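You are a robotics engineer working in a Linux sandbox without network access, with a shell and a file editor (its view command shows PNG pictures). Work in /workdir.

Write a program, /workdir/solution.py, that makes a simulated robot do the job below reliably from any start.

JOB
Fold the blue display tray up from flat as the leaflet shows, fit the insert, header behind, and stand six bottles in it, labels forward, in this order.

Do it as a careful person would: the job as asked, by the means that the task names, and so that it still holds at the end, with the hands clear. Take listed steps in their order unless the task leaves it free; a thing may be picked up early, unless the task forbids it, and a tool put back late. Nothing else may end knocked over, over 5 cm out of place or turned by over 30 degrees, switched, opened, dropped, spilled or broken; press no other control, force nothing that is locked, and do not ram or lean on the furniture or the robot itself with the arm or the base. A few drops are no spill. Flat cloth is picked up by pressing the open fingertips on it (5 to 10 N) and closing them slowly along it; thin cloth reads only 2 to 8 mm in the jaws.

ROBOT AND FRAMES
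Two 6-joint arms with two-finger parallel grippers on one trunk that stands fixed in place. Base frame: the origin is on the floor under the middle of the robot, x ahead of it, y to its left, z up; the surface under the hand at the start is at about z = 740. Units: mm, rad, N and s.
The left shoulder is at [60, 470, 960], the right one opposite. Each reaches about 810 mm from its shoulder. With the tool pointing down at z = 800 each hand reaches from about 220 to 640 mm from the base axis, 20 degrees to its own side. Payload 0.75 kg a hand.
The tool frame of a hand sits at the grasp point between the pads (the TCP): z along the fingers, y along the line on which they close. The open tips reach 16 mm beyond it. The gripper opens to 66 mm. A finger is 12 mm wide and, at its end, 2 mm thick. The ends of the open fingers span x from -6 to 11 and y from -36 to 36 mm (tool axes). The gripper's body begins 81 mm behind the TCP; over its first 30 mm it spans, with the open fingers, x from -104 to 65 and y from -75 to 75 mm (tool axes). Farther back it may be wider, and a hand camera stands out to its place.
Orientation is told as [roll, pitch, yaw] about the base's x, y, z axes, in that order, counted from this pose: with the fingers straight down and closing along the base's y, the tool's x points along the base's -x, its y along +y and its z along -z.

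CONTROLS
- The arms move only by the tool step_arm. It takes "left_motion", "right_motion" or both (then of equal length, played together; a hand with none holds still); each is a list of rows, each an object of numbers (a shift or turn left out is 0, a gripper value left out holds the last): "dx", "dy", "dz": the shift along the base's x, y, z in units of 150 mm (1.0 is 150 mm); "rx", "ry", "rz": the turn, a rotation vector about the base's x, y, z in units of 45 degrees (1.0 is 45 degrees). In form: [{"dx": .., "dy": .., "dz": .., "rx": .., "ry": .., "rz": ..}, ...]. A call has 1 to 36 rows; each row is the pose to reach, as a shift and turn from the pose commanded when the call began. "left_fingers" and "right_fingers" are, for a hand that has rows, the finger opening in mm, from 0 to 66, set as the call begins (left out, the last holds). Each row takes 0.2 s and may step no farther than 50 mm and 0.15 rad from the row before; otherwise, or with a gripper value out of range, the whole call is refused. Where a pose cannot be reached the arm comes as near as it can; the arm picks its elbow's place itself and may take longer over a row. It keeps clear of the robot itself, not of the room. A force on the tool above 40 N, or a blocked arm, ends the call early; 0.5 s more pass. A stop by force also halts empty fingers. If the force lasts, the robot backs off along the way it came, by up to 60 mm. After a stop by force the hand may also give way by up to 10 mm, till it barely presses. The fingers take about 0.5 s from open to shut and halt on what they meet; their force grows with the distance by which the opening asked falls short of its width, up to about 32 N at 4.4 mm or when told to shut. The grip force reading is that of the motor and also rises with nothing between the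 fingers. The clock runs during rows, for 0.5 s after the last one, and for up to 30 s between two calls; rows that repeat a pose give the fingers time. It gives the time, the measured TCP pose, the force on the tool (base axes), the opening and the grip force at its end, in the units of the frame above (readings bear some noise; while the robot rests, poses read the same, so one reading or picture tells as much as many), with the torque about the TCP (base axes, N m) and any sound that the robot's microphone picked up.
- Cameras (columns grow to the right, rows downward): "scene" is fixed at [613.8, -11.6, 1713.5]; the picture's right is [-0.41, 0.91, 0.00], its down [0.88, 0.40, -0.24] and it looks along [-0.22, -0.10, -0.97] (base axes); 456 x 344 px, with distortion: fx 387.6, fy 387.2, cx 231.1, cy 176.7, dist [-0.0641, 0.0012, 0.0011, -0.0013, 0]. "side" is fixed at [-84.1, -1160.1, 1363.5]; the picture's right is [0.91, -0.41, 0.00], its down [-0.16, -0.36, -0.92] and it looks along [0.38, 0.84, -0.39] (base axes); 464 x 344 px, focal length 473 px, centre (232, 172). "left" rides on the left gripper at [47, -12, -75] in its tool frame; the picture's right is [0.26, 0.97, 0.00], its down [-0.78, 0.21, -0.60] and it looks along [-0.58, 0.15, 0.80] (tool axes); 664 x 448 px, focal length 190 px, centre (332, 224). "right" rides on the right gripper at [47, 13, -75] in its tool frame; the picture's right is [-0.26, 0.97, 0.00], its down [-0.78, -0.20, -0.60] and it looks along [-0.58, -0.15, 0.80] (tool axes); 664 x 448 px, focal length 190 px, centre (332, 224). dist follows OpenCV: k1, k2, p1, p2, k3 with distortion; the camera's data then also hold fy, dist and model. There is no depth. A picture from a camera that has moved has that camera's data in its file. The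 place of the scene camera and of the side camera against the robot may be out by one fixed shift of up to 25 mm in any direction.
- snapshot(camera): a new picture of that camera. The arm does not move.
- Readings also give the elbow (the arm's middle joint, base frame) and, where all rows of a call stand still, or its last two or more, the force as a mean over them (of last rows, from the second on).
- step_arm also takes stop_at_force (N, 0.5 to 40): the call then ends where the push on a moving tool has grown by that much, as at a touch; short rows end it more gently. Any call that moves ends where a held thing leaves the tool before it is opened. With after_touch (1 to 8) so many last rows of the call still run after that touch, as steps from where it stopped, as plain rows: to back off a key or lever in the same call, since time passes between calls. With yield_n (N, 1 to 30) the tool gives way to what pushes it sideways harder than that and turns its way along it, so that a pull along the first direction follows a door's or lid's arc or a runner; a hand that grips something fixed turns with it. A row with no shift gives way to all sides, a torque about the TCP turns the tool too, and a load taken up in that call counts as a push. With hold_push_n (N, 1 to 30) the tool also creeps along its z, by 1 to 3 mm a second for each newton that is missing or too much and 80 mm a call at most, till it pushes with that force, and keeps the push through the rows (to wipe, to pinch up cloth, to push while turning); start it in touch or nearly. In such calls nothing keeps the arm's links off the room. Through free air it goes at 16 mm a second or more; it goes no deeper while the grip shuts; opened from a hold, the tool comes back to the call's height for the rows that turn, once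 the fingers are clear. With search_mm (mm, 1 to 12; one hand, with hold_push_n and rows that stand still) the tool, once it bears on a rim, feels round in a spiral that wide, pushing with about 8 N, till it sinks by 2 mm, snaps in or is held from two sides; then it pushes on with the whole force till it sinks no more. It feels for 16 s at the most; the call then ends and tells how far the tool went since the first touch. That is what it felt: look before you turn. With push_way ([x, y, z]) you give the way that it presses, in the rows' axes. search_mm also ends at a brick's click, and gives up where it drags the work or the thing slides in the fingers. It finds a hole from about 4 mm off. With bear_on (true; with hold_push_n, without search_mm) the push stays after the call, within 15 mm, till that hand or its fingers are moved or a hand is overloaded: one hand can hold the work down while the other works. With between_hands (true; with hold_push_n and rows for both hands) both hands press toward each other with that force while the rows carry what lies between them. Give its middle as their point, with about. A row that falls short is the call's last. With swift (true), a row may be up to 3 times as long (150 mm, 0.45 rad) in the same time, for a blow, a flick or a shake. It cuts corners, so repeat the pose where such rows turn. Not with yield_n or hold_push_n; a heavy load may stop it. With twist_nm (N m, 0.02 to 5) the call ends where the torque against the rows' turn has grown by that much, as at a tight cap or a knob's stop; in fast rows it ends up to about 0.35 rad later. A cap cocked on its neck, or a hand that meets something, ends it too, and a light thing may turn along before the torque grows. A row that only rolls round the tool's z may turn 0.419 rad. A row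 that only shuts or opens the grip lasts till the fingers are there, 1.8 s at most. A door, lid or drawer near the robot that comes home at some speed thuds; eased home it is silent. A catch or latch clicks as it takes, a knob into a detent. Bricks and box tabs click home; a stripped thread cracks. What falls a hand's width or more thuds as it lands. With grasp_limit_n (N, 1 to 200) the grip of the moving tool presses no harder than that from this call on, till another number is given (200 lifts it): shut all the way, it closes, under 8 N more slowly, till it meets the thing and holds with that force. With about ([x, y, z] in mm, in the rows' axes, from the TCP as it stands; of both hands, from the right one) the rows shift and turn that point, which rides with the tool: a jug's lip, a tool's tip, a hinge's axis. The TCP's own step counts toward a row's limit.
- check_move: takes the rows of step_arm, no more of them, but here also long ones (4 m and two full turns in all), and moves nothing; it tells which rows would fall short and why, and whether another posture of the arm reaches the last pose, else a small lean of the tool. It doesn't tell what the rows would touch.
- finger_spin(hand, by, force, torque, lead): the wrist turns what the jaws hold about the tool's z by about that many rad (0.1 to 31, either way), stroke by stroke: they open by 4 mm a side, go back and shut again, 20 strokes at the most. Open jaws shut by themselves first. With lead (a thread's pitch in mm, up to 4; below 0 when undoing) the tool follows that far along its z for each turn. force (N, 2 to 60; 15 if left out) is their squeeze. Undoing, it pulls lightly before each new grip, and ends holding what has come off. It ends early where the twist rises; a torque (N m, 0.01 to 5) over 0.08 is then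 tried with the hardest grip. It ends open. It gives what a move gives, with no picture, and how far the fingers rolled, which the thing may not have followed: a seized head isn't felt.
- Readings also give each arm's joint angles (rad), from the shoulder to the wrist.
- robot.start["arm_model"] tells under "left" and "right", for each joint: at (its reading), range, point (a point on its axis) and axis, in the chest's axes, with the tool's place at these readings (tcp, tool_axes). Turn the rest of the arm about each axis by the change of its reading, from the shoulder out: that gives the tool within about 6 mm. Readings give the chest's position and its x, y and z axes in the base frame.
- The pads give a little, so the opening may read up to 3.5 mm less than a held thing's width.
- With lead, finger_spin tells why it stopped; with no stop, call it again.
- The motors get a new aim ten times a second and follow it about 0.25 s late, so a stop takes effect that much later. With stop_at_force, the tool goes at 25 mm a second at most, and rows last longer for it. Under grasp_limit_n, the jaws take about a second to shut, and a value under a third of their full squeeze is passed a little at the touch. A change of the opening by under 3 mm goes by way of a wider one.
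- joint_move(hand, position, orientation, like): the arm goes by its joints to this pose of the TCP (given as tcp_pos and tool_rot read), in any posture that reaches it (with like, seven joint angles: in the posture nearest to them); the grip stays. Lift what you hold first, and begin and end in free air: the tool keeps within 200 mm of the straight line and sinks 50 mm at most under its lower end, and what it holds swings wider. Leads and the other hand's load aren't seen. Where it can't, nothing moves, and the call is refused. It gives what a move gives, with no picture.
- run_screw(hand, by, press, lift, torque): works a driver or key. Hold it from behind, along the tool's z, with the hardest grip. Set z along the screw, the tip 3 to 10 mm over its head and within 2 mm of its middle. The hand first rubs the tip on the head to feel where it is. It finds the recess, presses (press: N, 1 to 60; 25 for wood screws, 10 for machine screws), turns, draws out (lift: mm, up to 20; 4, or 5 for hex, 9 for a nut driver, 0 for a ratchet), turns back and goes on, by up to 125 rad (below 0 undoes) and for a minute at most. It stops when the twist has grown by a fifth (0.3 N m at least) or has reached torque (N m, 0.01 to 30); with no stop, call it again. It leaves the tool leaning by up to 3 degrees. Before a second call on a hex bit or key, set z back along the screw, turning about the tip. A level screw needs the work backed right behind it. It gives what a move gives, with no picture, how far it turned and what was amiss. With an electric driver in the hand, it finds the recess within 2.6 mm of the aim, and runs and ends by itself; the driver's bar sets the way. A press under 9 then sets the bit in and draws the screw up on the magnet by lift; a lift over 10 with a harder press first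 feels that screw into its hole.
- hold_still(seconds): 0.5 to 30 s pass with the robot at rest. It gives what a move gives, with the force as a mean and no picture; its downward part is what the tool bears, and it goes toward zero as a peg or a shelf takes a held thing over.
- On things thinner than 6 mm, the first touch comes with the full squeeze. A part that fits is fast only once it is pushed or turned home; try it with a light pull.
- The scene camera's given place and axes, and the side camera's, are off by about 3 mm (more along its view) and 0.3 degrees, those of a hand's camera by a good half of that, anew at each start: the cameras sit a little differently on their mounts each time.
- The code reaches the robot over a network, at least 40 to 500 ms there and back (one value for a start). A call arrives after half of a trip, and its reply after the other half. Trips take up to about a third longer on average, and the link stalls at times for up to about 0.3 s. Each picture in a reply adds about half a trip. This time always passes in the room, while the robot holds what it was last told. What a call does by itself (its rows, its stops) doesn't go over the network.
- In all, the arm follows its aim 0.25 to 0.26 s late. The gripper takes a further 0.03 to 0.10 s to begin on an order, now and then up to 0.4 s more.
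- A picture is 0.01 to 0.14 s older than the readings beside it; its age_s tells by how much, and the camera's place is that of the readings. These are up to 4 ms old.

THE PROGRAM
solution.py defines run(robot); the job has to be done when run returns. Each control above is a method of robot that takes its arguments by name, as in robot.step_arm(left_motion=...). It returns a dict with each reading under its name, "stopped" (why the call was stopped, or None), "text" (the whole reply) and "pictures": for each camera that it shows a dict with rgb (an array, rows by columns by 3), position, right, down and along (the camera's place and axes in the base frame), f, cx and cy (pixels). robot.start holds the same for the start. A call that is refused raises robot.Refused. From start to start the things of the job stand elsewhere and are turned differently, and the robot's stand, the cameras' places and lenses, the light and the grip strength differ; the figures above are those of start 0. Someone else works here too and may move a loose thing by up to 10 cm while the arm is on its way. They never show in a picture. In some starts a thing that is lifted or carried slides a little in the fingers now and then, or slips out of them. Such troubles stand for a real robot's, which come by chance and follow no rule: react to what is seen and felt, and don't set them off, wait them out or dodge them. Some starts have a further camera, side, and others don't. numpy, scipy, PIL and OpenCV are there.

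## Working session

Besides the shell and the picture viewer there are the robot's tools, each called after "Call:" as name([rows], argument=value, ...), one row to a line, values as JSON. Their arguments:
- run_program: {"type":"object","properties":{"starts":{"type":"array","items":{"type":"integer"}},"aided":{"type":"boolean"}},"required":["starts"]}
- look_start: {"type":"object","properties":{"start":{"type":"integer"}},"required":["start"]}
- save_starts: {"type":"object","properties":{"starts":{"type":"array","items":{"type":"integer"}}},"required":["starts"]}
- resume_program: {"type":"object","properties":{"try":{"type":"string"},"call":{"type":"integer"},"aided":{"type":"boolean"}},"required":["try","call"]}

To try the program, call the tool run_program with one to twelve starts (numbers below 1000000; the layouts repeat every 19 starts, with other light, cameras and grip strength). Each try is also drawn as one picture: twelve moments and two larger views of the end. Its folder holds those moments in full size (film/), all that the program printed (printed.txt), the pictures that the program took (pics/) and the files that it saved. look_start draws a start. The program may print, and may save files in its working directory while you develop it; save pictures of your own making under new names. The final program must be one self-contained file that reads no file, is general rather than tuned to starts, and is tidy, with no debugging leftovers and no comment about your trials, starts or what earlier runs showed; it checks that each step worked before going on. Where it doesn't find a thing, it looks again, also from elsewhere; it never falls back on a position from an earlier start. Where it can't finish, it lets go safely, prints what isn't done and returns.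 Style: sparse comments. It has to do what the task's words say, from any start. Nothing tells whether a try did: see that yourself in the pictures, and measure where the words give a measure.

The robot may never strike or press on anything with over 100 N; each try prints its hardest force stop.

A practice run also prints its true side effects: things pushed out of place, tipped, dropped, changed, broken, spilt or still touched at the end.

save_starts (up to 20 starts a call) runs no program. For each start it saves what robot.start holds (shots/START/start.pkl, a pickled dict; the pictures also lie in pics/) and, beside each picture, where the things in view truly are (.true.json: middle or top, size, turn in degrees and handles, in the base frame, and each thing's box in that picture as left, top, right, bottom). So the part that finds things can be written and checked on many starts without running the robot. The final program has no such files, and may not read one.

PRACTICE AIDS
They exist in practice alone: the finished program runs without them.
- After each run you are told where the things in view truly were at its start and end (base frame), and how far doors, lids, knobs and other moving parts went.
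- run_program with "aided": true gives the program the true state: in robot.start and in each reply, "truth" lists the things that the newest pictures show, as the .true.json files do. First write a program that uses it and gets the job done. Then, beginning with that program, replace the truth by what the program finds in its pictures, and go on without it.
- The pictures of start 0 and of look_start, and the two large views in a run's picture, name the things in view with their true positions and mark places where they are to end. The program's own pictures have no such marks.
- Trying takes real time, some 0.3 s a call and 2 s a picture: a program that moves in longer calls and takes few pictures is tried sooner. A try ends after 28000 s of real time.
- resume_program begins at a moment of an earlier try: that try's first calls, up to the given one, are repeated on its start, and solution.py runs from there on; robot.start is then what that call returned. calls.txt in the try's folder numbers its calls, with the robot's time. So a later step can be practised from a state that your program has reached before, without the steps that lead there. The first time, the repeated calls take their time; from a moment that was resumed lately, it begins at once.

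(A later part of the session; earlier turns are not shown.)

```bash
cd /workdir && cat src/f_fold.py
```

```text
# ---------------------------------------------------------------- folding

PLACE, SQUARE = ["x", "y", "yaw"], -np.pi / 2
WALL_STATIONS = {1: (380.0, -85.0), -1: (420.0, -95.0)}
BEND_STATION, EAR_STATION, LAST_STATION = (380.0, -80.0), (380.0, -30.0), (350.0, 35.0)
TOE, OVERBEND = vec(9.2, 0, 16.15), rad(56)
FLAT, SPRUNG, SHUT = (0, 0, 0), (50, 55, 60), (90, 90, 90)


def end_creases(e, angles):
    return {f"{ENDS[e]} {name}": rad(a) for name, a in zip(("outer", "top", "inner"), angles)}


class Across:
    """A hand set with its fingers closing across a crease; u runs outward from the crease."""

    def __init__(self, hand, origin, out, R):
        self.hand, self.origin, self.out, self.R = hand, origin, out, R
        self.axis = np.cross(out, UP)
        self.inward, self.low = -np.sign(R[:, 1] @ out), np.sign(1e-6 - R[2, 0])

    def corner(self, finger, width):
        """The lowest corner of the inner (1) or outer (-1) finger's pad."""
        return vec(4 + 5.1 * self.low, finger * self.inward * width / 2, 16.15)

    def pose(self, finger, u, z, roll, width):
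        R = expm(self.axis * roll) @ self.R
        return self.origin + self.out * u + UP * z - R @ self.corner(finger, width), R

    def tip(self, finger):
        d = self.hand.point(self.corner(finger, self.hand.width)) - self.origin
        return vec(d @ self.out, d[2])


def spot_tray(view, tray):
    """The tray as far as it is folded, moved to where the view shows blue card, and the misfit."""
    match = Match([view], blue_card, tray_faces)
    X = grid((180, 760), (-560, 420), 6, TABLE)
    share = cv2.GaussianBlur(view.at(match.shown[0][0], X), (0, 0), 9)
    x, y, _ = X[np.unravel_index(share.argmax(), share.shape)]
    tries = [dict(tray, x=x + d * np.cos(yaw), y=y + d * np.sin(yaw), yaw=yaw) for yaw in np.arange(-3.0, 0, 0.2) for d in (-60, 0, 60)]
    tries = [match.refine(s, PLACE, (0.25, 0.5), 8) for s in sorted(tries, key=lambda s: match.cost(s, 0.25))[:3]]
    tray = match.refine(min(tries, key=match.misfit), PLACE, (1,))
    return dict(tray, yaw=tray["yaw"] % np.pi - np.pi), match.misfit(tray)


class Folder:
    def __init__(self, rig):
        self.rig, self.tray = rig, flat_tray(0.0, 0.0, 0.0)
        self.held, self.closing, self.locked = None, None, []

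    def find(self, hand=None):
        """Finds the tray anew from high up."""
        tray, _ = spot_tray(self.rig.scene(), self.tray)
        for x, y in ((tray["x"], tray["y"]), (420, -130), (420, 30), (420, -290)):
            looker = hand or self.rig.hands[int(y < 0)]
            tray, misfit = spot_tray(self.rig.gaze(looker, vec(x, y, TABLE), 340), self.tray)
            log("find", tell(tray), "%.4f" % misfit)
            if misfit < 0.12:
                self.tray = tray
                return
        raise Failed("the tray was not found")

    def overlook(self, hand, x=130, y=0, z=140):
        place = frame(self.tray)
        head = place.yaw + np.pi * (hand.sign > 0)
        pose = place.at(x * hand.sign, y, z), tool(head, 0.2, head)
        if hand.room(pose) < 0.03:
            return self.rig.gaze(hand, place.origin, 250)
        self.rig.travel(hand, *pose, 120, fingers=66, grasp_limit_n=200, rest=2)
        return hand.look()

    def fit(self, view, ranges):
        """Fits the tray's place and these creases, each searched over a range of degrees; tells whether that worked."""
        match, fits = Match([view], blue_card, tray_faces), []
        ends = [end_creases(self.closing, angles) for angles in (SHUT, SPRUNG, FLAT)] if self.closing else [{}]
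        for (dx, dy, spin), end in itertools.product(((0, 0, 0), (0, 40, 0), (0, -40, 0), (40, 0, 0.2), (-40, 0, -0.2)), ends):
            s = dict(self.tray, x=self.tray["x"] + dx, y=self.tray["y"] + dy, yaw=self.tray["yaw"] + spin, **end)
            free = PLACE + [name for name in end if end[name] < 1.5]
            s = match.refine(s, PLACE, (0.125, 0.25), 8)
            free += [name for name in ranges if name not in free]
            for _ in range(2):
                for name, (low, high) in ranges.items():
                    s = match.scan(s, name, rad(np.arange(low, high + 1, 2.5)))
                s = match.refine(s, free, (0.25, 0.5) if end else (0.5,))
            s = match.refine(s, free, (1,))
            fits.append((match.misfit(s), s))
            if fits[-1][0] < 0.006:
                break
        misfit, s = min(fits, key=lambda fit: fit[0])
        log("see", tell(s), "%.4f" % misfit)
        if misfit < 0.015:
            self.tray = s
        return misfit < 0.015

    def see(self, hand, ranges, **spot):
        if self.fit(self.overlook(hand, **spot), ranges):
            return
        if self.held is None:
            self.find()
        loose = {name: (0, 120) for name in CREASES if not name.startswith(tuple(self.locked))}
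        view = self.overlook(hand, **spot)
        if not (self.fit(view, ranges) or self.fit(view, loose)):
            raise Failed("the tray does not look as expected")

    def touch_down(self, hand, points, force, twist=0.0, lean=0.2):
        """Presses the closed fingertips on the first point; gives poses for all points, leaning as the reach needs."""
        def reaching(p):
            out, leans = hand.bearing(p), sorted(np.arange(0.2, 0.81, 0.1), key=lambda other: abs(other - lean))
            poses = [(p - R @ TOE, R) for R in (tool(out + twist, other, out) for other in leans)]
            return max(poses, key=lambda pose: min(hand.room(pose, above(pose, 70)), 0.08))

        poses = [reaching(p) for p in points]
        self.rig.travel(hand, *above(poses[0], 70), 130, fingers=0, grasp_limit_n=200)
        self.rig.move(hand, above(poses[0], 8), learn=True)
        self.rig.move(hand, poses[0], rest=0)
        hand.bear((0, 0, -force), TOE)
        self.rig.move(hand, poses[0], rest=0)
        return poses

    def pin(self, hand, x, force):
        """Holds the tray's floor down, with the hand's bulk turned away from the other hand."""
        self.rig.aside(self.rig.hands[hand.sign < 0])
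        self.touch_down(hand, [frame(self.tray).at(x * hand.sign, 0, CARD)], force, -1.5 * hand.sign, 0.49)

    def lift_off(self, hand):
        hand.bear()
        self.rig.move(hand, above(hand.aim(), 70), above(hand.aim(), 125))
        self.rig.aside(hand)

    def slide(self, hand, poses, force):
        """Slides the pressing fingertips along the poses, against friction, and makes up for their lag."""
        for p, R in poses:
            hand.bear(force * (0.6 * unit((p + R @ TOE - hand.point(TOE)) * (1, 1, 0)) - UP))
            self.rig.move(hand, (p, R), step=10, rest=0)
        self.rig.move(hand, (p + (p - hand.pose()[0]) * (1, 1, 0), R), step=10)
        log("slid", hand.pose()[0] - p, hand.force)
        hand.bear()
        self.rig.move(hand, (vec(*hand.pose()[0][:2], p[2]), R), rest=0)

    def drag(self, station):
        """Slides the tray over the table with the fingertips on its floor."""
        start = frame(self.tray).origin
        hand = self.rig.hands[int(start[1] < 0)]
        points = [vec(*p[:2], TABLE + CARD) for p in (start, station)]
        self.rig.aside(self.rig.hands[hand.sign < 0])
        self.slide(hand, self.touch_down(hand, points, 12)[1:], 12)
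        self.rig.move(hand, above(hand.aim(), 70))
        self.tray.update(zip("xy", station))

    def turn(self):
        """Turns the tray square: one hand pins its floor, the other draws the far end flap round by its edge."""
        rig, place = self.rig, frame(self.tray)
        spin = SQUARE - place.yaw
        hand, pin = rig.hands if spin > 0 else rig.hands[::-1]
        pivot, start = place.at(25 * pin.sign, 0, 0), place.at(170 * hand.sign, 66, 0)
        points = [pivot + rz(a) @ (start - pivot) for a in np.linspace(0, spin + 0.045 * np.sign(spin), 2 + int(abs(spin) / 0.25))]
        self.pin(pin, 25, 8)
        self.slide(hand, self.touch_down(hand, points, 6)[1:], 6)
        self.lift_off(hand)
        self.lift_off(pin)
        self.tray.update(zip("xy", pivot + rz(spin) @ (place.origin - pivot)), yaw=SQUARE)

    def settled(self, station, slack):
        """Whether the tray lies square at a station; if not, it is moved nearer to that."""
        away, askew = apart(frame(self.tray).origin, vec(*station, 0)), 200 * abs(self.tray["yaw"] - SQUARE)
        if askew > slack and away < 45:
            self.turn()
        elif max(away, askew) > slack:
            self.drag(station)
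        return max(away, askew) <= slack

    def ease(self, hand, up):
        """Takes the push off, then opens and rises."""
        hand.bear()
        p, R = hand.aim()
        self.rig.move(hand, (p + UP * 3, R), rest=0)
        self.rig.move(hand, (p + UP * 5, R), (p + (UP - 0.4 * R[:, 2]) * up, R), fingers=66, grasp_limit_n=200)

    def pinch_up(self, s, flat):
        """Starts a wall's fold: one finger stands behind the crease, the other pinches the edge and rolls up.

        A quite flat wall is first raised a little by the other hand, so that its edge meets the pad."""
        rig, behind = self.rig, 15
        span = behind + WALL_HEIGHT

        def at(a, roll, width, z=1.8):
            return a.pose(1, -behind, z + 2.4 * max(np.sin(roll), 0), roll, width)

        def land(a, roll, force, finger):
            p, R = at(a, roll, 66)
            rig.travel(a.hand, p - R[:, 2] * 70, R, 60, fingers=66, grasp_limit_n=200)
            rig.move(a.hand, at(a, roll, 66, 15), learn=True)
            rig.place(a.hand, *at(a, roll, 66, 5))
            rig.move(a.hand, at(a, roll, 66), rest=0)
            a.hand.bear((0, 0, -force), a.corner(finger, 66))
            rig.move(a.hand, at(a, roll, 66), rest=0)

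        def catch(a):
            land(a, -0.036, 5, -1)
            rig.move(a.hand, at(a, -0.036, span), fingers=span - 7, grasp_limit_n=9, rest=4)
            width = max(a.hand.width, span - 3)
            a.hand.bear((0, 0, -15), a.corner(1, width))
            rig.move(a.hand, at(a, -0.026, width), fingers=span - 10)
            rig.move(a.hand, at(a, 0.04, width), turn=0.04, rest=0)
            log("caught", a.tip(-1), a.hand.width)

        hand, lifter = rig.right, self.at_wall(rig.right, s, 72, 0.25)
        helpers = [self.at_wall(rig.left, s, 76, pitch) for pitch in (0.35, 0.45, 0.55, 0.65)]
        helper = max(helpers, key=lambda a: min(rig.left.room(at(a, 0, 66), at(a, 0, 66, 15)), 0.03))
        land(lifter, 0, 19, 1)
        if flat:
            catch(helper)
        rig.move(hand, at(lifter, 0, span), fingers=span - 10, grasp_limit_n=10, rest=4)
        log("pinched", lifter.tip(-1), hand.width)
        if flat:
            self.ease(helper.hand, 40)
        width = hand.width

        def rolled(r):
            return at(lifter, r, width - span + behind * np.cos(r) + np.sqrt(WALL_HEIGHT ** 2 - (behind * np.sin(r)) ** 2))

        top = max((0.62, 0.55, 0.48, 0.41), key=lambda r: min(hand.room(rolled(r)), 0))
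        rig.move(hand, *map(rolled, np.linspace(0.1, top, 6)), fingers=width - 16, rest=5)
        log("rolled", top, lifter.tip(-1), hand.width)
        rig.move(hand, *map(rolled, np.linspace(top, 0.3, 4)[1:]), fingers=min(hand.width + 2, 66), rest=0)
        self.ease(hand, 50)
        if flat:
            rig.move(rig.left, (frame(self.tray).at(-210, 0, 140), rig.left.aim()[1]))

    def at_wall(self, hand, s, x, pitch):
        place = frame(self.tray)
        return Across(hand, place.at(x * hand.sign, WALL * s, 0), place.R[:, 1] * s,
                      expm(place.R[:, 1] * pitch * hand.sign) @ tool(place.yaw + np.pi))

    def wall_grip(self, s, roll):
        """The pose in which the right hand holds a wall that leans inward by roll."""
        return self.at_wall(self.rig.right, s, 75, 0.2).pose(0, -34 * np.sin(roll), 0.8 + 34 * np.cos(roll), roll, 0)

    def push_wall(self, s):
        """Pins the floor, pushes the wall up with one finger under its edge, and grips it."""
        rig, hand, angle = self.rig, self.rig.right, self.tray[SIDES[s]]
        a = self.at_wall(hand, s, 75, 0.2)

        def under(angle, roll, out=0):
            u, z = WALL_HEIGHT * np.cos(angle), 0.8 + WALL_HEIGHT * np.sin(angle)
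            below = min(13, z - 2)
            return a.pose(-1, u + below * np.tan(roll) + out, z - below, roll, 26)

        roll = max((-0.45, -0.35, -0.25), key=lambda r: min(hand.room(above(under(angle, r, 11), 45)), 0.03))
        self.pin(rig.left, 35, 12)
        rig.travel(hand, *above(under(angle, roll, 11), 45), 45, fingers=26, grasp_limit_n=200)
        rig.move(hand, above(under(angle, roll, 11), 6), learn=True)
        rig.place(hand, *under(angle, roll, 11))
        rig.move(hand, *[under(t, roll, -2) for t in np.linspace(angle, np.pi / 2 + roll, 7)], step=6)
        log("pushed", roll, a.tip(-1), brief(rig.robot.last)[-50:])
        rig.move(hand, self.wall_grip(s, roll), fingers=0, grasp_limit_n=20, rest=5)
        self.lift_off(rig.left)

    def take_wall(self, s):
        rig, hand = self.rig, self.rig.right
        p, R = self.wall_grip(s, max(self.tray[SIDES[s]] - np.pi / 2, -0.45))
        rig.travel(hand, p - R[:, 2] * 45, R, 60, fingers=40, grasp_limit_n=200)
        rig.move(hand, (p, R))
        rig.move(hand, (p, R), fingers=0, grasp_limit_n=25, rest=4)

    def bend_wall(self, s):
        """Bends the gripped wall well past upright, since it springs back, and slides the tray on."""
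        rig, hand = self.rig, self.rig.right
        rig.move(hand, self.wall_grip(s, 0), turn=0.09, grasp_limit_n=200, fingers=0, rest=0)
        self.move_to(BEND_STATION)
        rig.move(hand, self.wall_grip(s, 0), step=12, turn=0.05, rest=0)
        rig.move(hand, *[self.wall_grip(s, r) for r in np.linspace(0, OVERBEND, 6)[1:]], turn=0.09)
        rig.robot.hold_still(seconds=10)
        log("bent", hand.width, brief(rig.robot.last)[-50:])
        rig.move(hand, *[self.wall_grip(s, r) for r in np.linspace(OVERBEND, 0, 4)[1:]])
        self.tray[SIDES[s]] = rad(85)
        self.move_to(WALL_STATIONS[-1])
        rig.move(hand, self.wall_grip(s, 0), step=12, turn=0.05)
        rig.move(hand, self.wall_grip(s, 0), fingers=40, rest=0)
        rig.move(hand, above(self.wall_grip(s, 0), 50))

    def move_to(self, station):
        self.tray.update(x=station[0], y=station[1], yaw=SQUARE)

    def raise_wall(self, s):
        name = SIDES[s]
        for _ in range(14):
            self.see(self.rig.right, {name: (0, 110)}, y=-30 * s)
            angle = np.degrees(self.tray[name])
            if 78 < angle < 94:
                return
            if not self.settled(WALL_STATIONS[s], 25):
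                continue
            if angle < 8:
                self.pinch_up(s, angle < 5)
            else:
                (self.push_wall if angle < 50 else self.take_wall)(s)
                self.bend_wall(s)
        raise Failed(f"the {name} wall does not stand")

    def holding(self, hand, up=0.0):
        """The pose in which a hand holds the front wall."""
        place, head = frame(self.held), np.pi * (hand.sign > 0)
        lean = place.R @ rx(np.pi / 2 - self.held["front"])
        R = lean @ tool(head, 0.6, head)
        return place.at(42 * hand.sign, -WALL, 0.8) + lean[:, 2] * (26 + up) - R @ TIP, R

    def hold(self, hand, station):
        """Takes the tray by its front wall and slides it to a station."""
        rig = self.rig
        self.see(hand, {name: (70, 100) for name in SIDES.values()})
        if not self.settled(station, 160):
            raise Failed("the tray had moved")
        self.held = dict(self.tray)
        rig.travel(hand, *self.holding(hand, 55), 70, fingers=30, grasp_limit_n=200)
        rig.move(hand, self.holding(hand), learn=True)
        rig.move(hand, self.holding(hand), fingers=0, grasp_limit_n=20, rest=4)
        rig.move(hand, self.holding(hand), fingers=0, grasp_limit_n=200, rest=0)
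        log("hold", hand.width)
        self.draw_to(hand, station)

    def draw_to(self, hand, station):
        for state in (self.held, self.tray):
            state.update(x=station[0], y=station[1], yaw=SQUARE, front=rad(88))
        hand.bear()
        self.rig.move(hand, self.holding(hand), step=12, turn=0.05)
        self.press(hand, 5)

    def press(self, hand, force):
        hand.bear((0, 0, -force), TIP)
        self.rig.move(hand, self.holding(hand), rest=0)

    def let_go(self, hand):
        hand.bear()
        self.rig.move(hand, self.holding(hand, 1), rest=0)
        self.rig.move(hand, self.holding(hand, 1), fingers=24, grasp_limit_n=200, rest=0)
        self.rig.move(hand, self.holding(hand, 60), above(self.holding(hand, 60), 50))
        self.held = None

    def bend_ear(self, hand, s):
        """Pinches the ear from above and turns it about its crease."""
        rig, place, e = self.rig, frame(self.tray), hand.sign
        name = f"{ENDS[e]} {SIDES[s]} ear"
        lean = place.R @ rx(s * (min(self.tray[SIDES[s]], rad(87)) - np.pi / 2))

        def at(angle, up=0):
            spin = -e * s * angle
            R = lean @ tool(spin + np.pi * (e * s > 0))
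            return place.at(EAR * e, WALL * s, 0.8) + lean @ (rz(spin) @ vec(36 * e, 0, 0) + UP * (24 + up)) - R @ TIP, R

        start, goal = self.tray[name], np.pi / 2 + OVERBEND
        rig.travel(hand, *at(start, 50), 70, fingers=30, grasp_limit_n=200)
        rig.move(hand, at(start), learn=True)
        rig.move(hand, at(start), fingers=0, grasp_limit_n=20, rest=4)
        rig.move(hand, *map(at, np.linspace(start, goal, 12)[1:]))
        rig.robot.hold_still(seconds=8)
        log("ear", hand.width, np.degrees(logm(hand.pose()[1] @ hand.aim()[1].T)), hand.point() - hand.aim()[0] - hand.aim()[1] @ TIP)
        rig.move(hand, *map(at, np.linspace(goal, rad(85), 6)[1:]))
        rig.move(hand, at(rad(85)), at(rad(85), 50), fingers=24, grasp_limit_n=200)
        self.tray[name] = rad(85)

    def fold_ears(self, hand):
        names = {s: f"{ENDS[hand.sign]} {SIDES[s]} ear" for s in SIDES}
        for _ in range(4):
            self.see(hand, {"back": (70, 100), **dict.fromkeys(names.values(), (0, 120))}, x=110)
            if self.tray[f"{ENDS[hand.sign]} outer"] > 0.5:
                self.tray.update(dict.fromkeys(names.values(), rad(85)))
            open_ears = [s for s in SIDES if self.tray[names[s]] < rad(66)]
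            if not open_ears:
                return
            for s in open_ears:
                self.bend_ear(hand, s)
        raise Failed("an ear does not stay folded")

    def at_end(self, hand):
        place = frame(self.tray)
        out = place.R[:, 0] * hand.sign
        return Across(hand, place.at(0, -4, 0), out, expm(out * 0.1 * hand.sign) @ tool(place.yaw + np.pi / 2))

    def brush(self, hand, *poses, **options):
        """A move in which the card may spring out of the fingers."""
        for _ in range(3):
            with contextlib.suppress(Slipped):
                return self.rig.move(hand, *poses, **options)
            if self.held:
                self.press(self.rig.hands[hand.sign < 0], 9)
            poses = poses[-1:]

    def close_end(self, hand, holder):
        """Sweeps the end flap up and over the ears with one finger, while the other finger backs it."""
        rig, a, self.closing = self.rig, self.at_end(hand), hand.sign

        def inner(u, z, width):
            return a.pose(1, u, z, -0.75, width)

        rig.travel(hand, *inner(205, 60, 0), 70, fingers=0, grasp_limit_n=200)
        rig.move(hand, inner(205, 12, 0), learn=True)
        rig.place(hand, *inner(203, 4, 0))
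        holder.bear()
        p, R = self.holding(holder, 10)
        rig.move(holder, (p, expm(a.axis * 0.05) @ R))
        rig.move(hand, inner(180, 4, 0), step=10, rest=0)
        rig.move(hand, inner(176, 14, 0), rest=0)
        self.press(holder, 9)
        rig.move(hand, inner(168, 32, 0), inner(154, 50, 0), step=10, rest=0)
        self.brush(hand, inner(132, 66, 50), fingers=50)
        self.brush(hand, inner(110, 75, 50), inner(88, 77, 50), step=10)
        self.brush(hand, inner(70, 72, 50), a.pose(-1, 94, 28, -0.75, 50), step=10)
        for z, width, lean in ((27, 42, 0.5), (24, 36, 0.2)):
            self.brush(hand, a.pose(-1, 92.5, z, -lean, width), fingers=width, turn=0.07)
        self.squeeze_end(a)

    def squeeze_end(self, a):
        """Shuts the fingers on the end wall, which brings the tabs over their slots, and strokes it down."""
        hand = a.hand

        def at(z, width):
            return a.pose(-1, 92, z, 0, width)

        self.brush(hand, at(18, 26), fingers=26, turn=0.07)
        self.brush(hand, at(7, 20), fingers=20)
        self.brush(hand, at(7, 7), fingers=0, grasp_limit_n=200, rest=4)
        log("squeezed", a.tip(-1), hand.width)
        self.brush(hand, at(7, 7), fingers=0, grasp_limit_n=8, rest=4)
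        for force in (9, 16):
            hand.bear((0, 0, -force), TIP)
            self.brush(hand, at(5, 7), rest=2)
            log("stroked", a.tip(-1), hand.force, brief(self.rig.robot.last)[:60])
        hand.bear()
        self.brush(hand, at(5, 7), fingers=14, grasp_limit_n=200)
        self.brush(hand, at(6, 7), at(62, 7), fingers=24)
        self.tray.update(end_creases(hand.sign, SHUT))

    def is_shut(self, hand):
        return all(self.tray[name] > angle for name, angle in end_creases(hand.sign, (80, 70, 70)).items())

    def press_top(self, hand):
        """Presses on the end wall's top, one fingertip over each tab."""
        rig, place = self.rig, frame(self.tray)
        R = tool(place.yaw + np.pi * (hand.sign > 0))
        pose = place.at(88 * hand.sign, 0, 48.9) - R @ TIP, R
        rig.move(hand, above(pose, 25), above(pose, 8), fingers=60, learn=True)
        rig.place(hand, *above(pose, 4))
        for force in (6, 10, 14):
            hand.bear((0, 0, -force), TIP)
            rig.move(hand, pose, rest=2)
        log("top", "%.1f" % hand.lag(), hand.force, brief(rig.robot.last)[:60])
        hand.bear()
        rig.move(hand, above(pose, 8), above(pose, 60))

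    def lock_end(self, hand):
        """Works the end wall home till both its tabs have clicked."""
        rig = self.rig
        for again in range(6):
            self.see(hand, {})
            if not self.is_shut(hand):
                raise Failed(f"the {ENDS[hand.sign]} end sprang open")
            if rig.clicks >= 2 * len(self.locked) + 2:
                self.locked.append(ENDS[hand.sign])
                self.closing = None
                return
            if again % 2:
                a = self.at_end(hand)
                rig.travel(hand, *a.pose(-1, 97, 62, 0, 40), 60, fingers=40, grasp_limit_n=200)
                rig.move(hand, a.pose(-1, 96, 28, 0, 40))
                self.squeeze_end(a)
            else:
                self.press_top(hand)
        raise Failed(f"the {ENDS[hand.sign]} tabs did not click")
```

```bash
cd /workdir && cat src/g_bottles.py src/h_insert.py
```

```text
# ---------------------------------------------------------------- handling bottles

ROW = [vec(x, y, TABLE + TALL / 2) for y, first in ((325, 315), (380, 345)) for x in range(first, 620, 60)]
PARKED = 298
CAP_GRIP = vec(4, 0, 7.5)
SPINE = np.outer([-30, 0, 30], UP)


def apart(a, b):
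    return np.linalg.norm((a - b)[:2])


def off_line(p, a, b):
    p, a, b = p[:2], a[:2], b[:2]
    return np.linalg.norm(p - a - (b - a) * np.clip((p - a) @ (b - a) / ((b - a) @ (b - a) + 1e-9), 0, 1))


def hand_gap(pose, width, points):
    """How far the hand stays from these points."""
    P, w = (points - pose[0]) @ pose[1], width / 2
    P[:, 1] = abs(P[:, 1])
    boxes = np.array([((-8, w, -10), (14, w + 10, 16)), ((-27, w, -77), (28, w + 24, -20)), ((-24, 0, -100), (24, 77, -77)),
                      ((25, 0, -93), (66, 26, -72)), ((-120, 0, -142), (-40, 26, -97)), ((-42, 0, -260), (42, 42, -100))])
    return np.linalg.norm(np.maximum(boxes[:, None, 0] - P, P - boxes[:, None, 1]).clip(0), axis=-1).min(initial=99)


class Grip:
    """How a bottle sits in the hand: the tool's lean when it is upright, and its middle in the tool's frame."""

    def __init__(self, lean, offset=None):
        self.lean = lean
        self.offset = CAP_GRIP - tool(0, lean)[2] * 41 if offset is None else offset
        self.foot = self.offset - tool(0, lean)[2] * TALL / 2

    def pose(self, p, yaw, tilted=np.eye(3)):
        R = tilted @ tool(yaw, self.lean)
        return p - R @ self.offset, R


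class Bottles:
    def __init__(self, rig):
        self.rig, self.hand = rig, rig.left
        self.loose, self.fallen, self.grip = [], [], None
        self.empty, self.insert = [0, 3, 1, 4, 2, 5], None

    def confirmed(self, view, near=None, reach=130):
        limits = {} if near is None else dict(xs=(near[0] - reach, near[0] + reach), ys=(near[1] - reach, near[1] + reach))
        fits = [fit_bottle(view, bottle) for _, bottle in spot_bottles(view, **limits)[:9]]
        return [middle(bottle) for bottle, misfit in fits if misfit < (0.14 if near is None else 0.17)]

    def in_tray(self, p):
        return self.insert is not None and np.all(abs((p - self.insert[0]) @ self.insert[1])[:2] < (95, 62))

    def filled(self):
        return [self.insert[0] + self.insert[1] @ vec(*HOLES[k, :2], TALL / 2) for k in range(6) if k not in self.empty]

    def gap(self, pose, width, *left_out):
        """The room between the hand and the things around it."""
        points = [p + SPINE for p in self.loose + self.filled() if not any(p is other for other in left_out)]
        points += [middle(bottle) + SPINE @ axes(bottle).T for bottle in self.fallen]
        if self.insert:
            rim = [(x, y, 32) for x in range(-78, 79, 26) for y in (-46, 46)] + [(x, y, 32) for x in (-78, 78) for y in (-16, 16)]
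            header = [(x, HEADER_Y, z) for x in range(-60, 61, 30) for z in (70, 110)]
            points.append(np.array(rim + header) @ self.insert[1].T + self.insert[0])
        return hand_gap(pose, width, np.reshape(np.vstack(points) if points else [], (-1, 3))) - RADIUS

    def lying(self, view, **limits):
        """The fallen bottle that the view shows best, if any."""
        view = copy.copy(view)
        upright = draw(view, [(P, 1) for p in self.loose + self.filled() for P, _ in bottle_faces(standing(*p[:2]), view.p)], 1)
        view.free = view.free * (cv2.dilate(upright, disc(3)) < 0.1)
        fits = [fit_bottle(view, bottle, ("x", "y", "yaw")) for _, bottle in spot_bottles(view, lying=True, **limits)[:5]]
        fits = [(bottle_score(view, middle(bottle), axes(bottle)[:, 2]) - 3 * misfit, bottle) for bottle, misfit in fits if misfit < 0.17]
        log("lying", [(middle(b), round(np.degrees(b["yaw"])), round(float(m), 2)) for m, b in fits])
        return max(fits, key=lambda fit: fit[0], default=(0, None))[1]

    def search(self):
        """Looks from place after place till every bottle that is not in the tray has been found."""
        self.rig.home(self.hand)
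        spots = [middle(bottle)[:2] for _, bottle in spot_bottles(self.rig.scene())[:6] if not self.in_tray(middle(bottle))]
        places = [np.median(spots or [(450, 200)], 0), (330, 200), (540, 200), (340, 350), (560, 350), (330, 0), (560, 30), (450, 480)]
        self.loose, self.fallen, been = [], [], []
        while places and len(self.loose) + len(self.fallen) < len(self.empty):
            been.append(vec(*places.pop(0), TABLE + 40))
            view = self.rig.gaze(self.hand, been[-1], 310, 0.0)
            for p in self.confirmed(view):
                if all(apart(p, other) > 28 for other in self.loose) and not self.in_tray(p):
                    self.loose.append(p)
            bottle = len(self.loose) < len(self.empty) and self.lying(view)
            if bottle:
                p = middle(bottle)
                if all(apart(p, other) > 50 for other in been):
                    places.insert(0, p[:2])
                elif apart(p, been[-1]) <= 50 and all(apart(p, middle(other)) > 28 for other in self.fallen):
                    self.fallen.append(bottle)
            log("survey", len(self.loose), len(self.fallen))

    def survey(self):
        """Finds the loose bottles and stands fallen ones up."""
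        for _ in range(4):
            if len(self.loose) >= len(self.empty):
                return
            self.search()
            if self.fallen:
                self.stand_up(self.fallen.pop(0))
        raise Failed(f"only {len(self.loose)} of {len(self.empty)} bottles were found")

    def vantage(self, k, grip, yaw):
        return grip.pose(self.loose[k] + rz(yaw) @ vec(-22, 0, 32), yaw)

    def hover(self, k, grip, yaw):
        """Looks at a bottle from just over its cap, renews its place and gives the way its label faces."""
        clear = 106 if apart(self.hand.point(), self.loose[k]) < 80 else 150
        self.rig.travel(self.hand, *self.vantage(k, grip, yaw), clear, fingers=66, grasp_limit_n=200, rest=2)
        view = self.hand.look()
        found = [p for p in self.confirmed(view, self.loose[k], 30) if apart(p, self.loose[k]) < 22]
        if not found:
            raise Failed("a bottle is not where it was")
        log("hover", found[0] - self.loose[k])
        self.loose[k] = found[0]
        return label_heading(view, standing(*found[0][:2]))

    def grasp(self, grip, pose):
        rig, hand = self.rig, self.hand
        rig.move(hand, above(pose, 28), above(pose, 22), fingers=46)
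        rig.move(hand, above(pose, 10), learn=True)
        rig.place(hand, *pose)
        rig.move(hand, pose, fingers=0, rest=3)
        log("picked", hand.width, hand.grip)
        if not 23 < hand.width < 30:
            raise Failed("the grip missed a bottle's cap")
        self.grip = grip

    def pick(self, k, grip, yaw):
        self.grasp(grip, grip.pose(self.loose[k], yaw))
        self.loose.pop(k)

    def check_grip(self):
        """Finds in a picture how the bottle sits in the hand."""
        view, (p, R) = self.hand.look(), self.hand.pose()
        axis = R @ tool(0, self.grip.lean)[2]
        yaw = tool_yaw(R)
        start = dict(zip("xyz", p + R @ self.grip.offset), yaw=yaw, tilt=np.arctan2(axis @ rz(yaw)[:, 0], axis[2]))
        bottle, misfit = fit_bottle(view, start, ("x", "y", "z"))
        tilted, less = fit_bottle(view, start, ("x", "y", "z", "tilt"))
        log("tilt", "%.3f %.3f %.3f" % (misfit, less, tilted["tilt"] - start["tilt"]))
        if less < 0.7 * misfit and abs(tilted["tilt"] - start["tilt"]) > 0.04:
            bottle, misfit = tilted, less
        grip = Grip(self.grip.lean + bottle["tilt"] - start["tilt"], (middle(bottle) - p) @ R)
        log("grip", "%.3f %.3f" % (misfit, grip.lean - self.grip.lean), grip.offset - self.grip.offset, grip.foot - self.grip.foot)
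        if misfit > 0.5 or self.hand.width < 20:
            raise Failed("the bottle is not in the hand")
        self.grip = grip
        return view, bottle

    def carry(self, goal, yaws, height):
        """Takes the bottle, with its foot at that height, to over the goal; gives the yaw chosen."""
        hand, grip = self.hand, self.grip
        p, R = hand.aim()
        level = TABLE + TALL / 2 + height
        first = grip.pose(vec(*(p + R @ grip.offset)[:2], level), tool_yaw(R))
        ways = [(hand.glide(first, grip.pose(vec(*goal[:2], level), yaw), grip.offset), yaw) for yaw in yaws]
        (_, poses), yaw = max(ways, key=lambda way: min(way[0][0], 0.2))
        self.rig.move(hand, *poses, step=24, learn=True)
        return yaw

    def bring(self, goal, yaws):
        """Carries the bottle low over the table where a way is free, else over the others."""
        here, step = self.hand.point(self.grip.offset), vec(0, -60, 0)
        ways = [here, goal], [here, goal + step, goal], [here, here + step, goal + step, goal]
        low = [way for way in ways if abs(self.grip.lean) < 0.6 and not any(map(self.blocked, way, way[1:]))]
        log("bring", "low" if low else "HIGH")
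        return [self.carry(p, yaws, 13 if low else 110) for p in (low or ways)[0][1:]][-1]

    def blocked(self, a, b):
        return (any(off_line(p, a, b) < 47 for p in self.loose) or any(off_line(middle(p), a, b) < 75 for p in self.fallen)
                or any(map(self.in_tray, np.linspace(a, b, 12) - (0, 25, 0))))

    def release(self, pose):
        self.rig.move(self.hand, pose, fingers=38, rest=2)
        self.grip = None
        self.rig.move(self.hand, above(pose, 36), rest=2)

    def set_down(self, near=None):
        """Stands the bottle in the hand on a free place of the row."""
        hand, grip, options = self.hand, self.grip, []
        near = hand.point(grip.offset) if near is None else near
        for slot in ROW:
            if all(apart(slot, p) > 56 for p in self.loose) and all(apart(slot, middle(b)) > 80 for b in self.fallen):
                poses = {yaw: grip.pose(slot, yaw) for yaw in (tool_yaw(hand.aim()[1]), -1.2, -0.6, 0.0, -1.8, 1.2, 1.8, 2.4)}
                yaws = [yaw for yaw, pose in poses.items() if hand.room(pose, above(pose, 110)) > 0.03 and self.gap(pose, 38) > 6]
                options += [(apart(slot, near) + 1000 * (slot[1] > ROW[0][1]), slot, yaws)] * bool(yaws)
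        if not options:
            raise Failed("there is no free place for a bottle")
        _, slot, yaws = min(options, key=lambda option: option[0])
        yaw = self.bring(slot, yaws)
        self.check_grip()
        pose = self.grip.pose(slot, yaw)
        self.rig.move(hand, above(pose, 6), learn=True)
        self.rig.move(hand, above(pose, -4), step=5)
        log("down", hand.lag())
        self.release(above(pose, hand.lag() - 4.5))
        self.loose.append(slot)
        self.hover(-1, Grip(0.2), hand.bearing(slot))

    def easy_grip(self, k):
        """The most upright grip that the arm can take and that keeps the hand off the neighbours."""
        hand, p, options = self.hand, self.loose[k], []
        for lean, turn in itertools.product(np.arange(0.15, 1.06, 0.1), (0, -0.4, 0.4, -0.8, 0.8, -1.3, 1.3)):
            grip, yaw = Grip(lean), hand.bearing(p) + turn
            pose = grip.pose(p, yaw)
            score = 5 * min(hand.room(pose, above(pose, 45)), 0.1) + min(self.gap(pose, 46, p), 10) / 15 - 0.5 * lean - 0.02 * abs(turn)
            options.append((score, grip, yaw))
        return max(options, key=lambda option: option[0])[1:]

    def park(self, k, near=None):
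        grip, yaw = self.easy_grip(k)
        self.hover(k, grip, yaw)
        self.pick(k, grip, yaw)
        self.set_down(near)

    def clear_away(self):
        """Moves the bottles out of the room that the folding needs."""
        self.survey()
        while any(p[1] < PARKED for p in self.loose):
            self.park(max((k for k, p in enumerate(self.loose) if p[1] < PARKED), key=lambda k: self.loose[k][1]))

    def stand_up(self, bottle):
        """Takes a fallen bottle by its cap, turns it upright in the air and parks it."""
        rig, hand = self.rig, self.hand

        def look_again(view):
            x, y, _ = middle(bottle)
            found = self.lying(view, xs=(x - 45, x + 45), ys=(y - 45, y + 45))
            if not found:
                raise Failed("a fallen bottle is not where it was")
            return found

        bottle, options = look_again(rig.gaze(hand, middle(bottle), 230, clear=110)), []
        for lean, flip in itertools.product(np.arange(0.7, 1.6, 0.1), (0, np.pi)):
            grip = Grip(-lean if flip else lean)
            pose = p, R = grip.pose(middle(bottle), flip, axes(bottle))
            if (p[2] + HULL[2:] @ R[2]).min() > TABLE + 15 and (lean < 1.15 or not flip):
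                gap = min(self.gap(above(pose, up), 46) for up in (0, 40))
                options.append((10 * min(hand.room(pose, above(pose, 130)), 0.05) + min(gap, 8) / 20 - 0.2 * lean, grip, flip))
        _, grip, flip = max(options, key=lambda option: option[0])
        log("stand up", middle(bottle), grip.lean, _)
        rig.travel(hand, *above(grip.pose(middle(bottle), flip, axes(bottle)), 110), 110, fingers=46)
        rig.move(hand, above(grip.pose(middle(bottle), flip, axes(bottle)), 40), learn=True, rest=2)
        bottle = look_again(hand.look())
        pose = grip.pose(middle(bottle), flip, axes(bottle))
        self.grasp(grip, pose)
        upright = [grip.pose(vec(430, 250, TABLE + TALL / 2 + 115), yaw) for yaw in np.arange(-3.0, 3.1, 0.3)]
        rig.move(hand, above(pose, 30), step=10, rest=0)
        rig.travel(hand, *max(upright, key=lambda pose: hand.room(pose)), 110, [grip.foot + circle(RADIUS, 6)])
        self.check_grip()
        self.set_down()

    def pick_by_label(self, k):
        """Picks a bottle up with its label toward the hand's camera, if it can; gives how far it is turned from that."""
        hand, grip = self.hand, Grip(0.2)

        def room(yaw):
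            return min(hand.room(grip.pose(self.loose[k], yaw), self.vantage(k, grip, yaw)), 0.06)

        yaws = hand.bearing(self.loose[k]) + vec(0, 1.25, 2.5, -1.25, -2.5, -1.9, -0.6, 0.6, 1.9)
        label = next(filter(None, (self.hover(k, grip, yaw) for yaw in yaws if room(yaw) > 0.02)), None)
        if label is None:
            return None
        yaw = min(label + np.pi + vec(0, 0.1, -0.1, 0.2, -0.2, 0.3, -0.3), key=lambda yaw: abs(yaw - label - np.pi) - 20 * room(yaw))
        if room(yaw) < 0.02:
            return None
        label = self.hover(k, grip, yaw) or label
        self.pick(k, grip, yaw)
        return wrap(yaw - label - np.pi)

    def door(self, y):
        """A place just left of the tray."""
        return self.insert[0] + self.insert[1] @ vec(-150, y, 0)

    def stand_in(self):
        """Stands the nearest bottle in the next hole, its label away from the header."""
        rig, hand, hole = self.rig, self.hand, HOLES[self.empty[0]]
        for _ in range(4):
            k = min(range(len(self.loose)), key=lambda k: apart(self.loose[k], self.insert[0]))
            off = self.pick_by_label(k)
            if off is not None:
                break
            self.park(k, ROW[0])
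        else:
            raise Failed("a bottle's label was not found")

        def seat(back=0):
            p, R = self.insert
            return p + R @ vec(hole[0] - back, hole[1] + 1, TALL / 2), heading(R) + np.pi / 2 + off

        p, yaw = seat(40)
        self.bring(self.door(hole[1]), [yaw])
        self.carry(p, [yaw], 60)
        view, bottle = self.check_grip()
        seen, rims = fit_insert(view, self.insert, (6, 6, 0.01, 1e-4, 1e-4, 0.02), holes=self.empty)
        label = label_heading(view, bottle)
        log("hole", self.empty[0], seen[0] - self.insert[0], "%.1f" % rims, label and "%.0f" % np.degrees(wrap(label - heading(seen[1]) + np.pi / 2)))
        if rims < 0.55:
            raise Failed("the insert is not where it was")
        self.insert = seen
        if label is not None:
            off = wrap(tool_yaw(hand.pose()[1]) - label - np.pi)
        pose = self.grip.pose(*seat())
        rig.move(hand, above(pose, 58), above(pose, DECK + 12), learn=True)
        rig.place(hand, *above(pose, DECK + 4), self.grip.foot)
        rig.move(hand, above(pose, DECK - 12), step=6)
        log("entered", "%.1f" % hand.lag(), (hand.point(self.grip.foot) - seat()[0])[:2])
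        if hand.lag() > 7:
            raise Failed("a bottle does not go into its hole")
        rig.move(hand, above(pose, -3), step=8)
        log("seated", "%.1f" % hand.lag())
        self.release(above(pose, hand.lag() - 3.5))
        if not self.tick_off(hand.look()):
            raise Failed("a bottle does not stand in its hole")

    def tick_off(self, view):
        """Whether a bottle is seen to stand in the next hole, which then counts as filled."""
        p = self.insert[0] + self.insert[1] @ HOLES[self.empty[0]]
        bottle, misfit = fit_bottle(view, standing(*p[:2], CARD))
        log("stands", (middle(bottle) - p)[:2], "%.2f" % misfit)
        stands = misfit < 0.25 and apart(middle(bottle), p) < 8 and bottle_score(view, middle(bottle), UP) > 0.05
        self.empty = self.empty[int(stands):]
        return stands

    def put_back(self):
        """Stands a bottle that is still in the hand on the table."""
        hand = self.hand
        if self.grip and hand.width > 20:
            if self.insert and apart(hand.point(self.grip.offset), self.insert[0]) < 140:
                self.carry(self.door(-10), [tool_yaw(hand.aim()[1])], 60)
            self.set_down()


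# ---------------------------------------------------------------- handling the insert

def level(x, y, yaw, floor=0.0):
    return vec(x, y, TABLE + floor), rz(yaw)


class Insert:
    def __init__(self, rig):
        self.rig, self.hand = rig, rig.right
        self.pose, self.grip = None, None

    def find(self, hand, places, floor=0.0, holes=range(6)):
        """Looks for the insert at one place after another, and again from the side where something like it shows."""
        looks = [(place, 0.0) for place in places]
        while looks:
            (x, y), turn = looks.pop(0)
            target = vec(min(x, 600), y, TABLE + DECK)
            view = self.rig.gaze(hand, target, 300, hand.bearing(target) + turn, clear=150)
            score, pose = spot_insert(view, (x - 170, x + 170), (y - 170, y + 170), floor)
            pose, rims = fit_insert(view, pose, holes=holes) if pose else (None, 0)
            log("insert", "%.1f %.1f" % (score, rims), pose and (pose[0], round(np.degrees(heading(pose[1])))))
            if rims > 0.66 * len(holes) and (floor or header_shown(view, pose)) and apart(pose[0], vec(x, y, 0)) < 110:
                self.pose = pose
                return pose
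            if not turn and pose and (score > 4.2 or rims > 0.3 * len(holes)):
                looks[:0] = [(pose[0][:2], turn) for turn in (0.1, 1.4, -0.9)]
        raise Failed("the insert was not found")

    def holding(self, pose, grip=None):
        offset, R = grip or self.grip
        return pose[0] + pose[1] @ offset, pose[1] @ R

    def best_grip(self, goal):
        """The grip on the header that suits both the insert's place and the goal, with the room that it leaves."""
        options = []
        for flip in (0, np.pi):
            for along in (0, 22, -22, 44, -44):
                for lean in (0, 0.15, -0.15, 0.3, -0.3, 0.5, -0.5):
                    R = tool(flip, lean, 0)
                    grip = vec(along, HEADER_Y, HEADER_TOP - 27) - R @ TIP, R
                    room = self.hand.room(*[above(self.holding(pose, grip), up) for pose in (self.pose, goal) for up in (0, 70)])
                    options.append((min(room, 0.12) - 0.0006 * abs(along) - 0.05 * abs(lean), room, grip))
        return max(options, key=lambda option: option[0])[1:]

    def pick(self, grip):
        rig, hand = self.rig, self.hand
        for _ in range(3):
            rig.travel(hand, *above(self.holding(self.pose, grip), 50), 140, fingers=50, grasp_limit_n=200, rest=2)
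            seen, rims = fit_insert(hand.look(), self.pose)
            log("over insert", seen[0] - self.pose[0], rims)
            if rims < 2:
                raise Failed("the insert is not where it was")
            moved, self.pose = apart(seen[0], self.pose[0]), seen
            if moved < 8:
                break
        pose = self.holding(self.pose, grip)
        rig.move(hand, above(pose, 35), above(pose, 12), learn=True)
        rig.place(hand, *pose)
        rig.move(hand, pose, fingers=0, grasp_limit_n=15, rest=5)
        rig.move(hand, pose, fingers=0, grasp_limit_n=200)
        log("header", hand.width)
        self.grip = grip

    def check_grip(self):
        """Finds in a picture how the insert hangs in the hand."""
        view, (p, R) = self.hand.look(), self.hand.pose()
        spin = R @ self.grip[1].T
        (q, Q), rims = fit_insert(view, (p - spin @ self.grip[0], spin), (8, 4, 6, 0.03, 0.15, 0.03), (12, 7, 4, 2.5, 2))
        log("insert grip", rims, (p - q) @ Q - self.grip[0], np.degrees(logm(Q.T @ spin)))
        if rims < 1.2:
            raise Failed("the insert is not in the hand")
        self.grip = (p - q) @ Q, Q.T @ R

    def carry(self, goal, height):
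        hand, (p, R) = self.hand, self.hand.aim()
        pivot = -self.grip[0] @ self.grip[1]
        first = self.holding(level(*(p + R @ pivot)[:2], heading(R @ self.grip[1].T), height))
        self.rig.move(hand, *hand.glide(first, self.holding(level(*goal[0][:2], heading(goal[1]), height)), pivot)[1], step=24, learn=True)

    def release(self, goal):
        pose = self.holding(goal)
        self.rig.move(self.hand, above(pose, -4), step=8)
        log("insert down", self.hand.lag())
        pose = above(pose, self.hand.lag() - 4.5)
        self.rig.move(self.hand, pose, fingers=24, rest=2)
        self.grip, self.pose = None, goal
        self.rig.move(self.hand, above(pose, 50))

    def set_aside(self):
        """Puts the insert well to the right, turned as it will go into the tray as far as the arm allows."""
        goals = [level(400, -510, -np.pi / 2 + turn) for turn in (0, 0.8, -0.8, 1.6, -1.6)]
        goal = next((goal for goal in goals if self.best_grip(goal)[0] > 0.03), goals[0])
        self.pick(self.best_grip(goal)[1])
        self.carry(goal, 14)
        self.check_grip()
        self.release(goal)

    def fit(self, goal):
        """Lowers the insert into the tray."""
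        rig, hand = self.rig, self.hand
        if self.best_grip(goal)[0] < 0.03:
            self.set_aside()
        self.pick(self.best_grip(goal)[1])
        self.carry(level(*(goal[0] + goal[1][:, 0] * 215)[:2], heading(goal[1])), 14)
        self.carry(goal, 60)
        self.check_grip()
        centre = -self.grip[0] @ self.grip[1]
        for dx, dy in ((0, 0), (0, 2.5), (0, -2.5), (2.5, 0), (-2.5, 0)):
            pose = self.holding((goal[0] + goal[1] @ vec(dx, dy, 0), goal[1]))
            rig.move(hand, above(pose, 70), above(pose, 61), learn=True)
            rig.place(hand, *above(pose, 53), centre)
            rig.move(hand, above(pose, 36), step=6)
            log("insert entered", hand.lag(), hand.point(centre) - goal[0])
            if hand.lag() < 4:
                return self.release(goal)
            rig.move(hand, above(pose, 60))
        raise Failed("the insert does not go into the tray")

    def put_back(self):
        """Stands the insert, if it is still in the hand, where it was taken from."""
        if self.grip and self.hand.width > 0.8:
            self.carry(self.pose, 60)
            self.release(self.pose)
```

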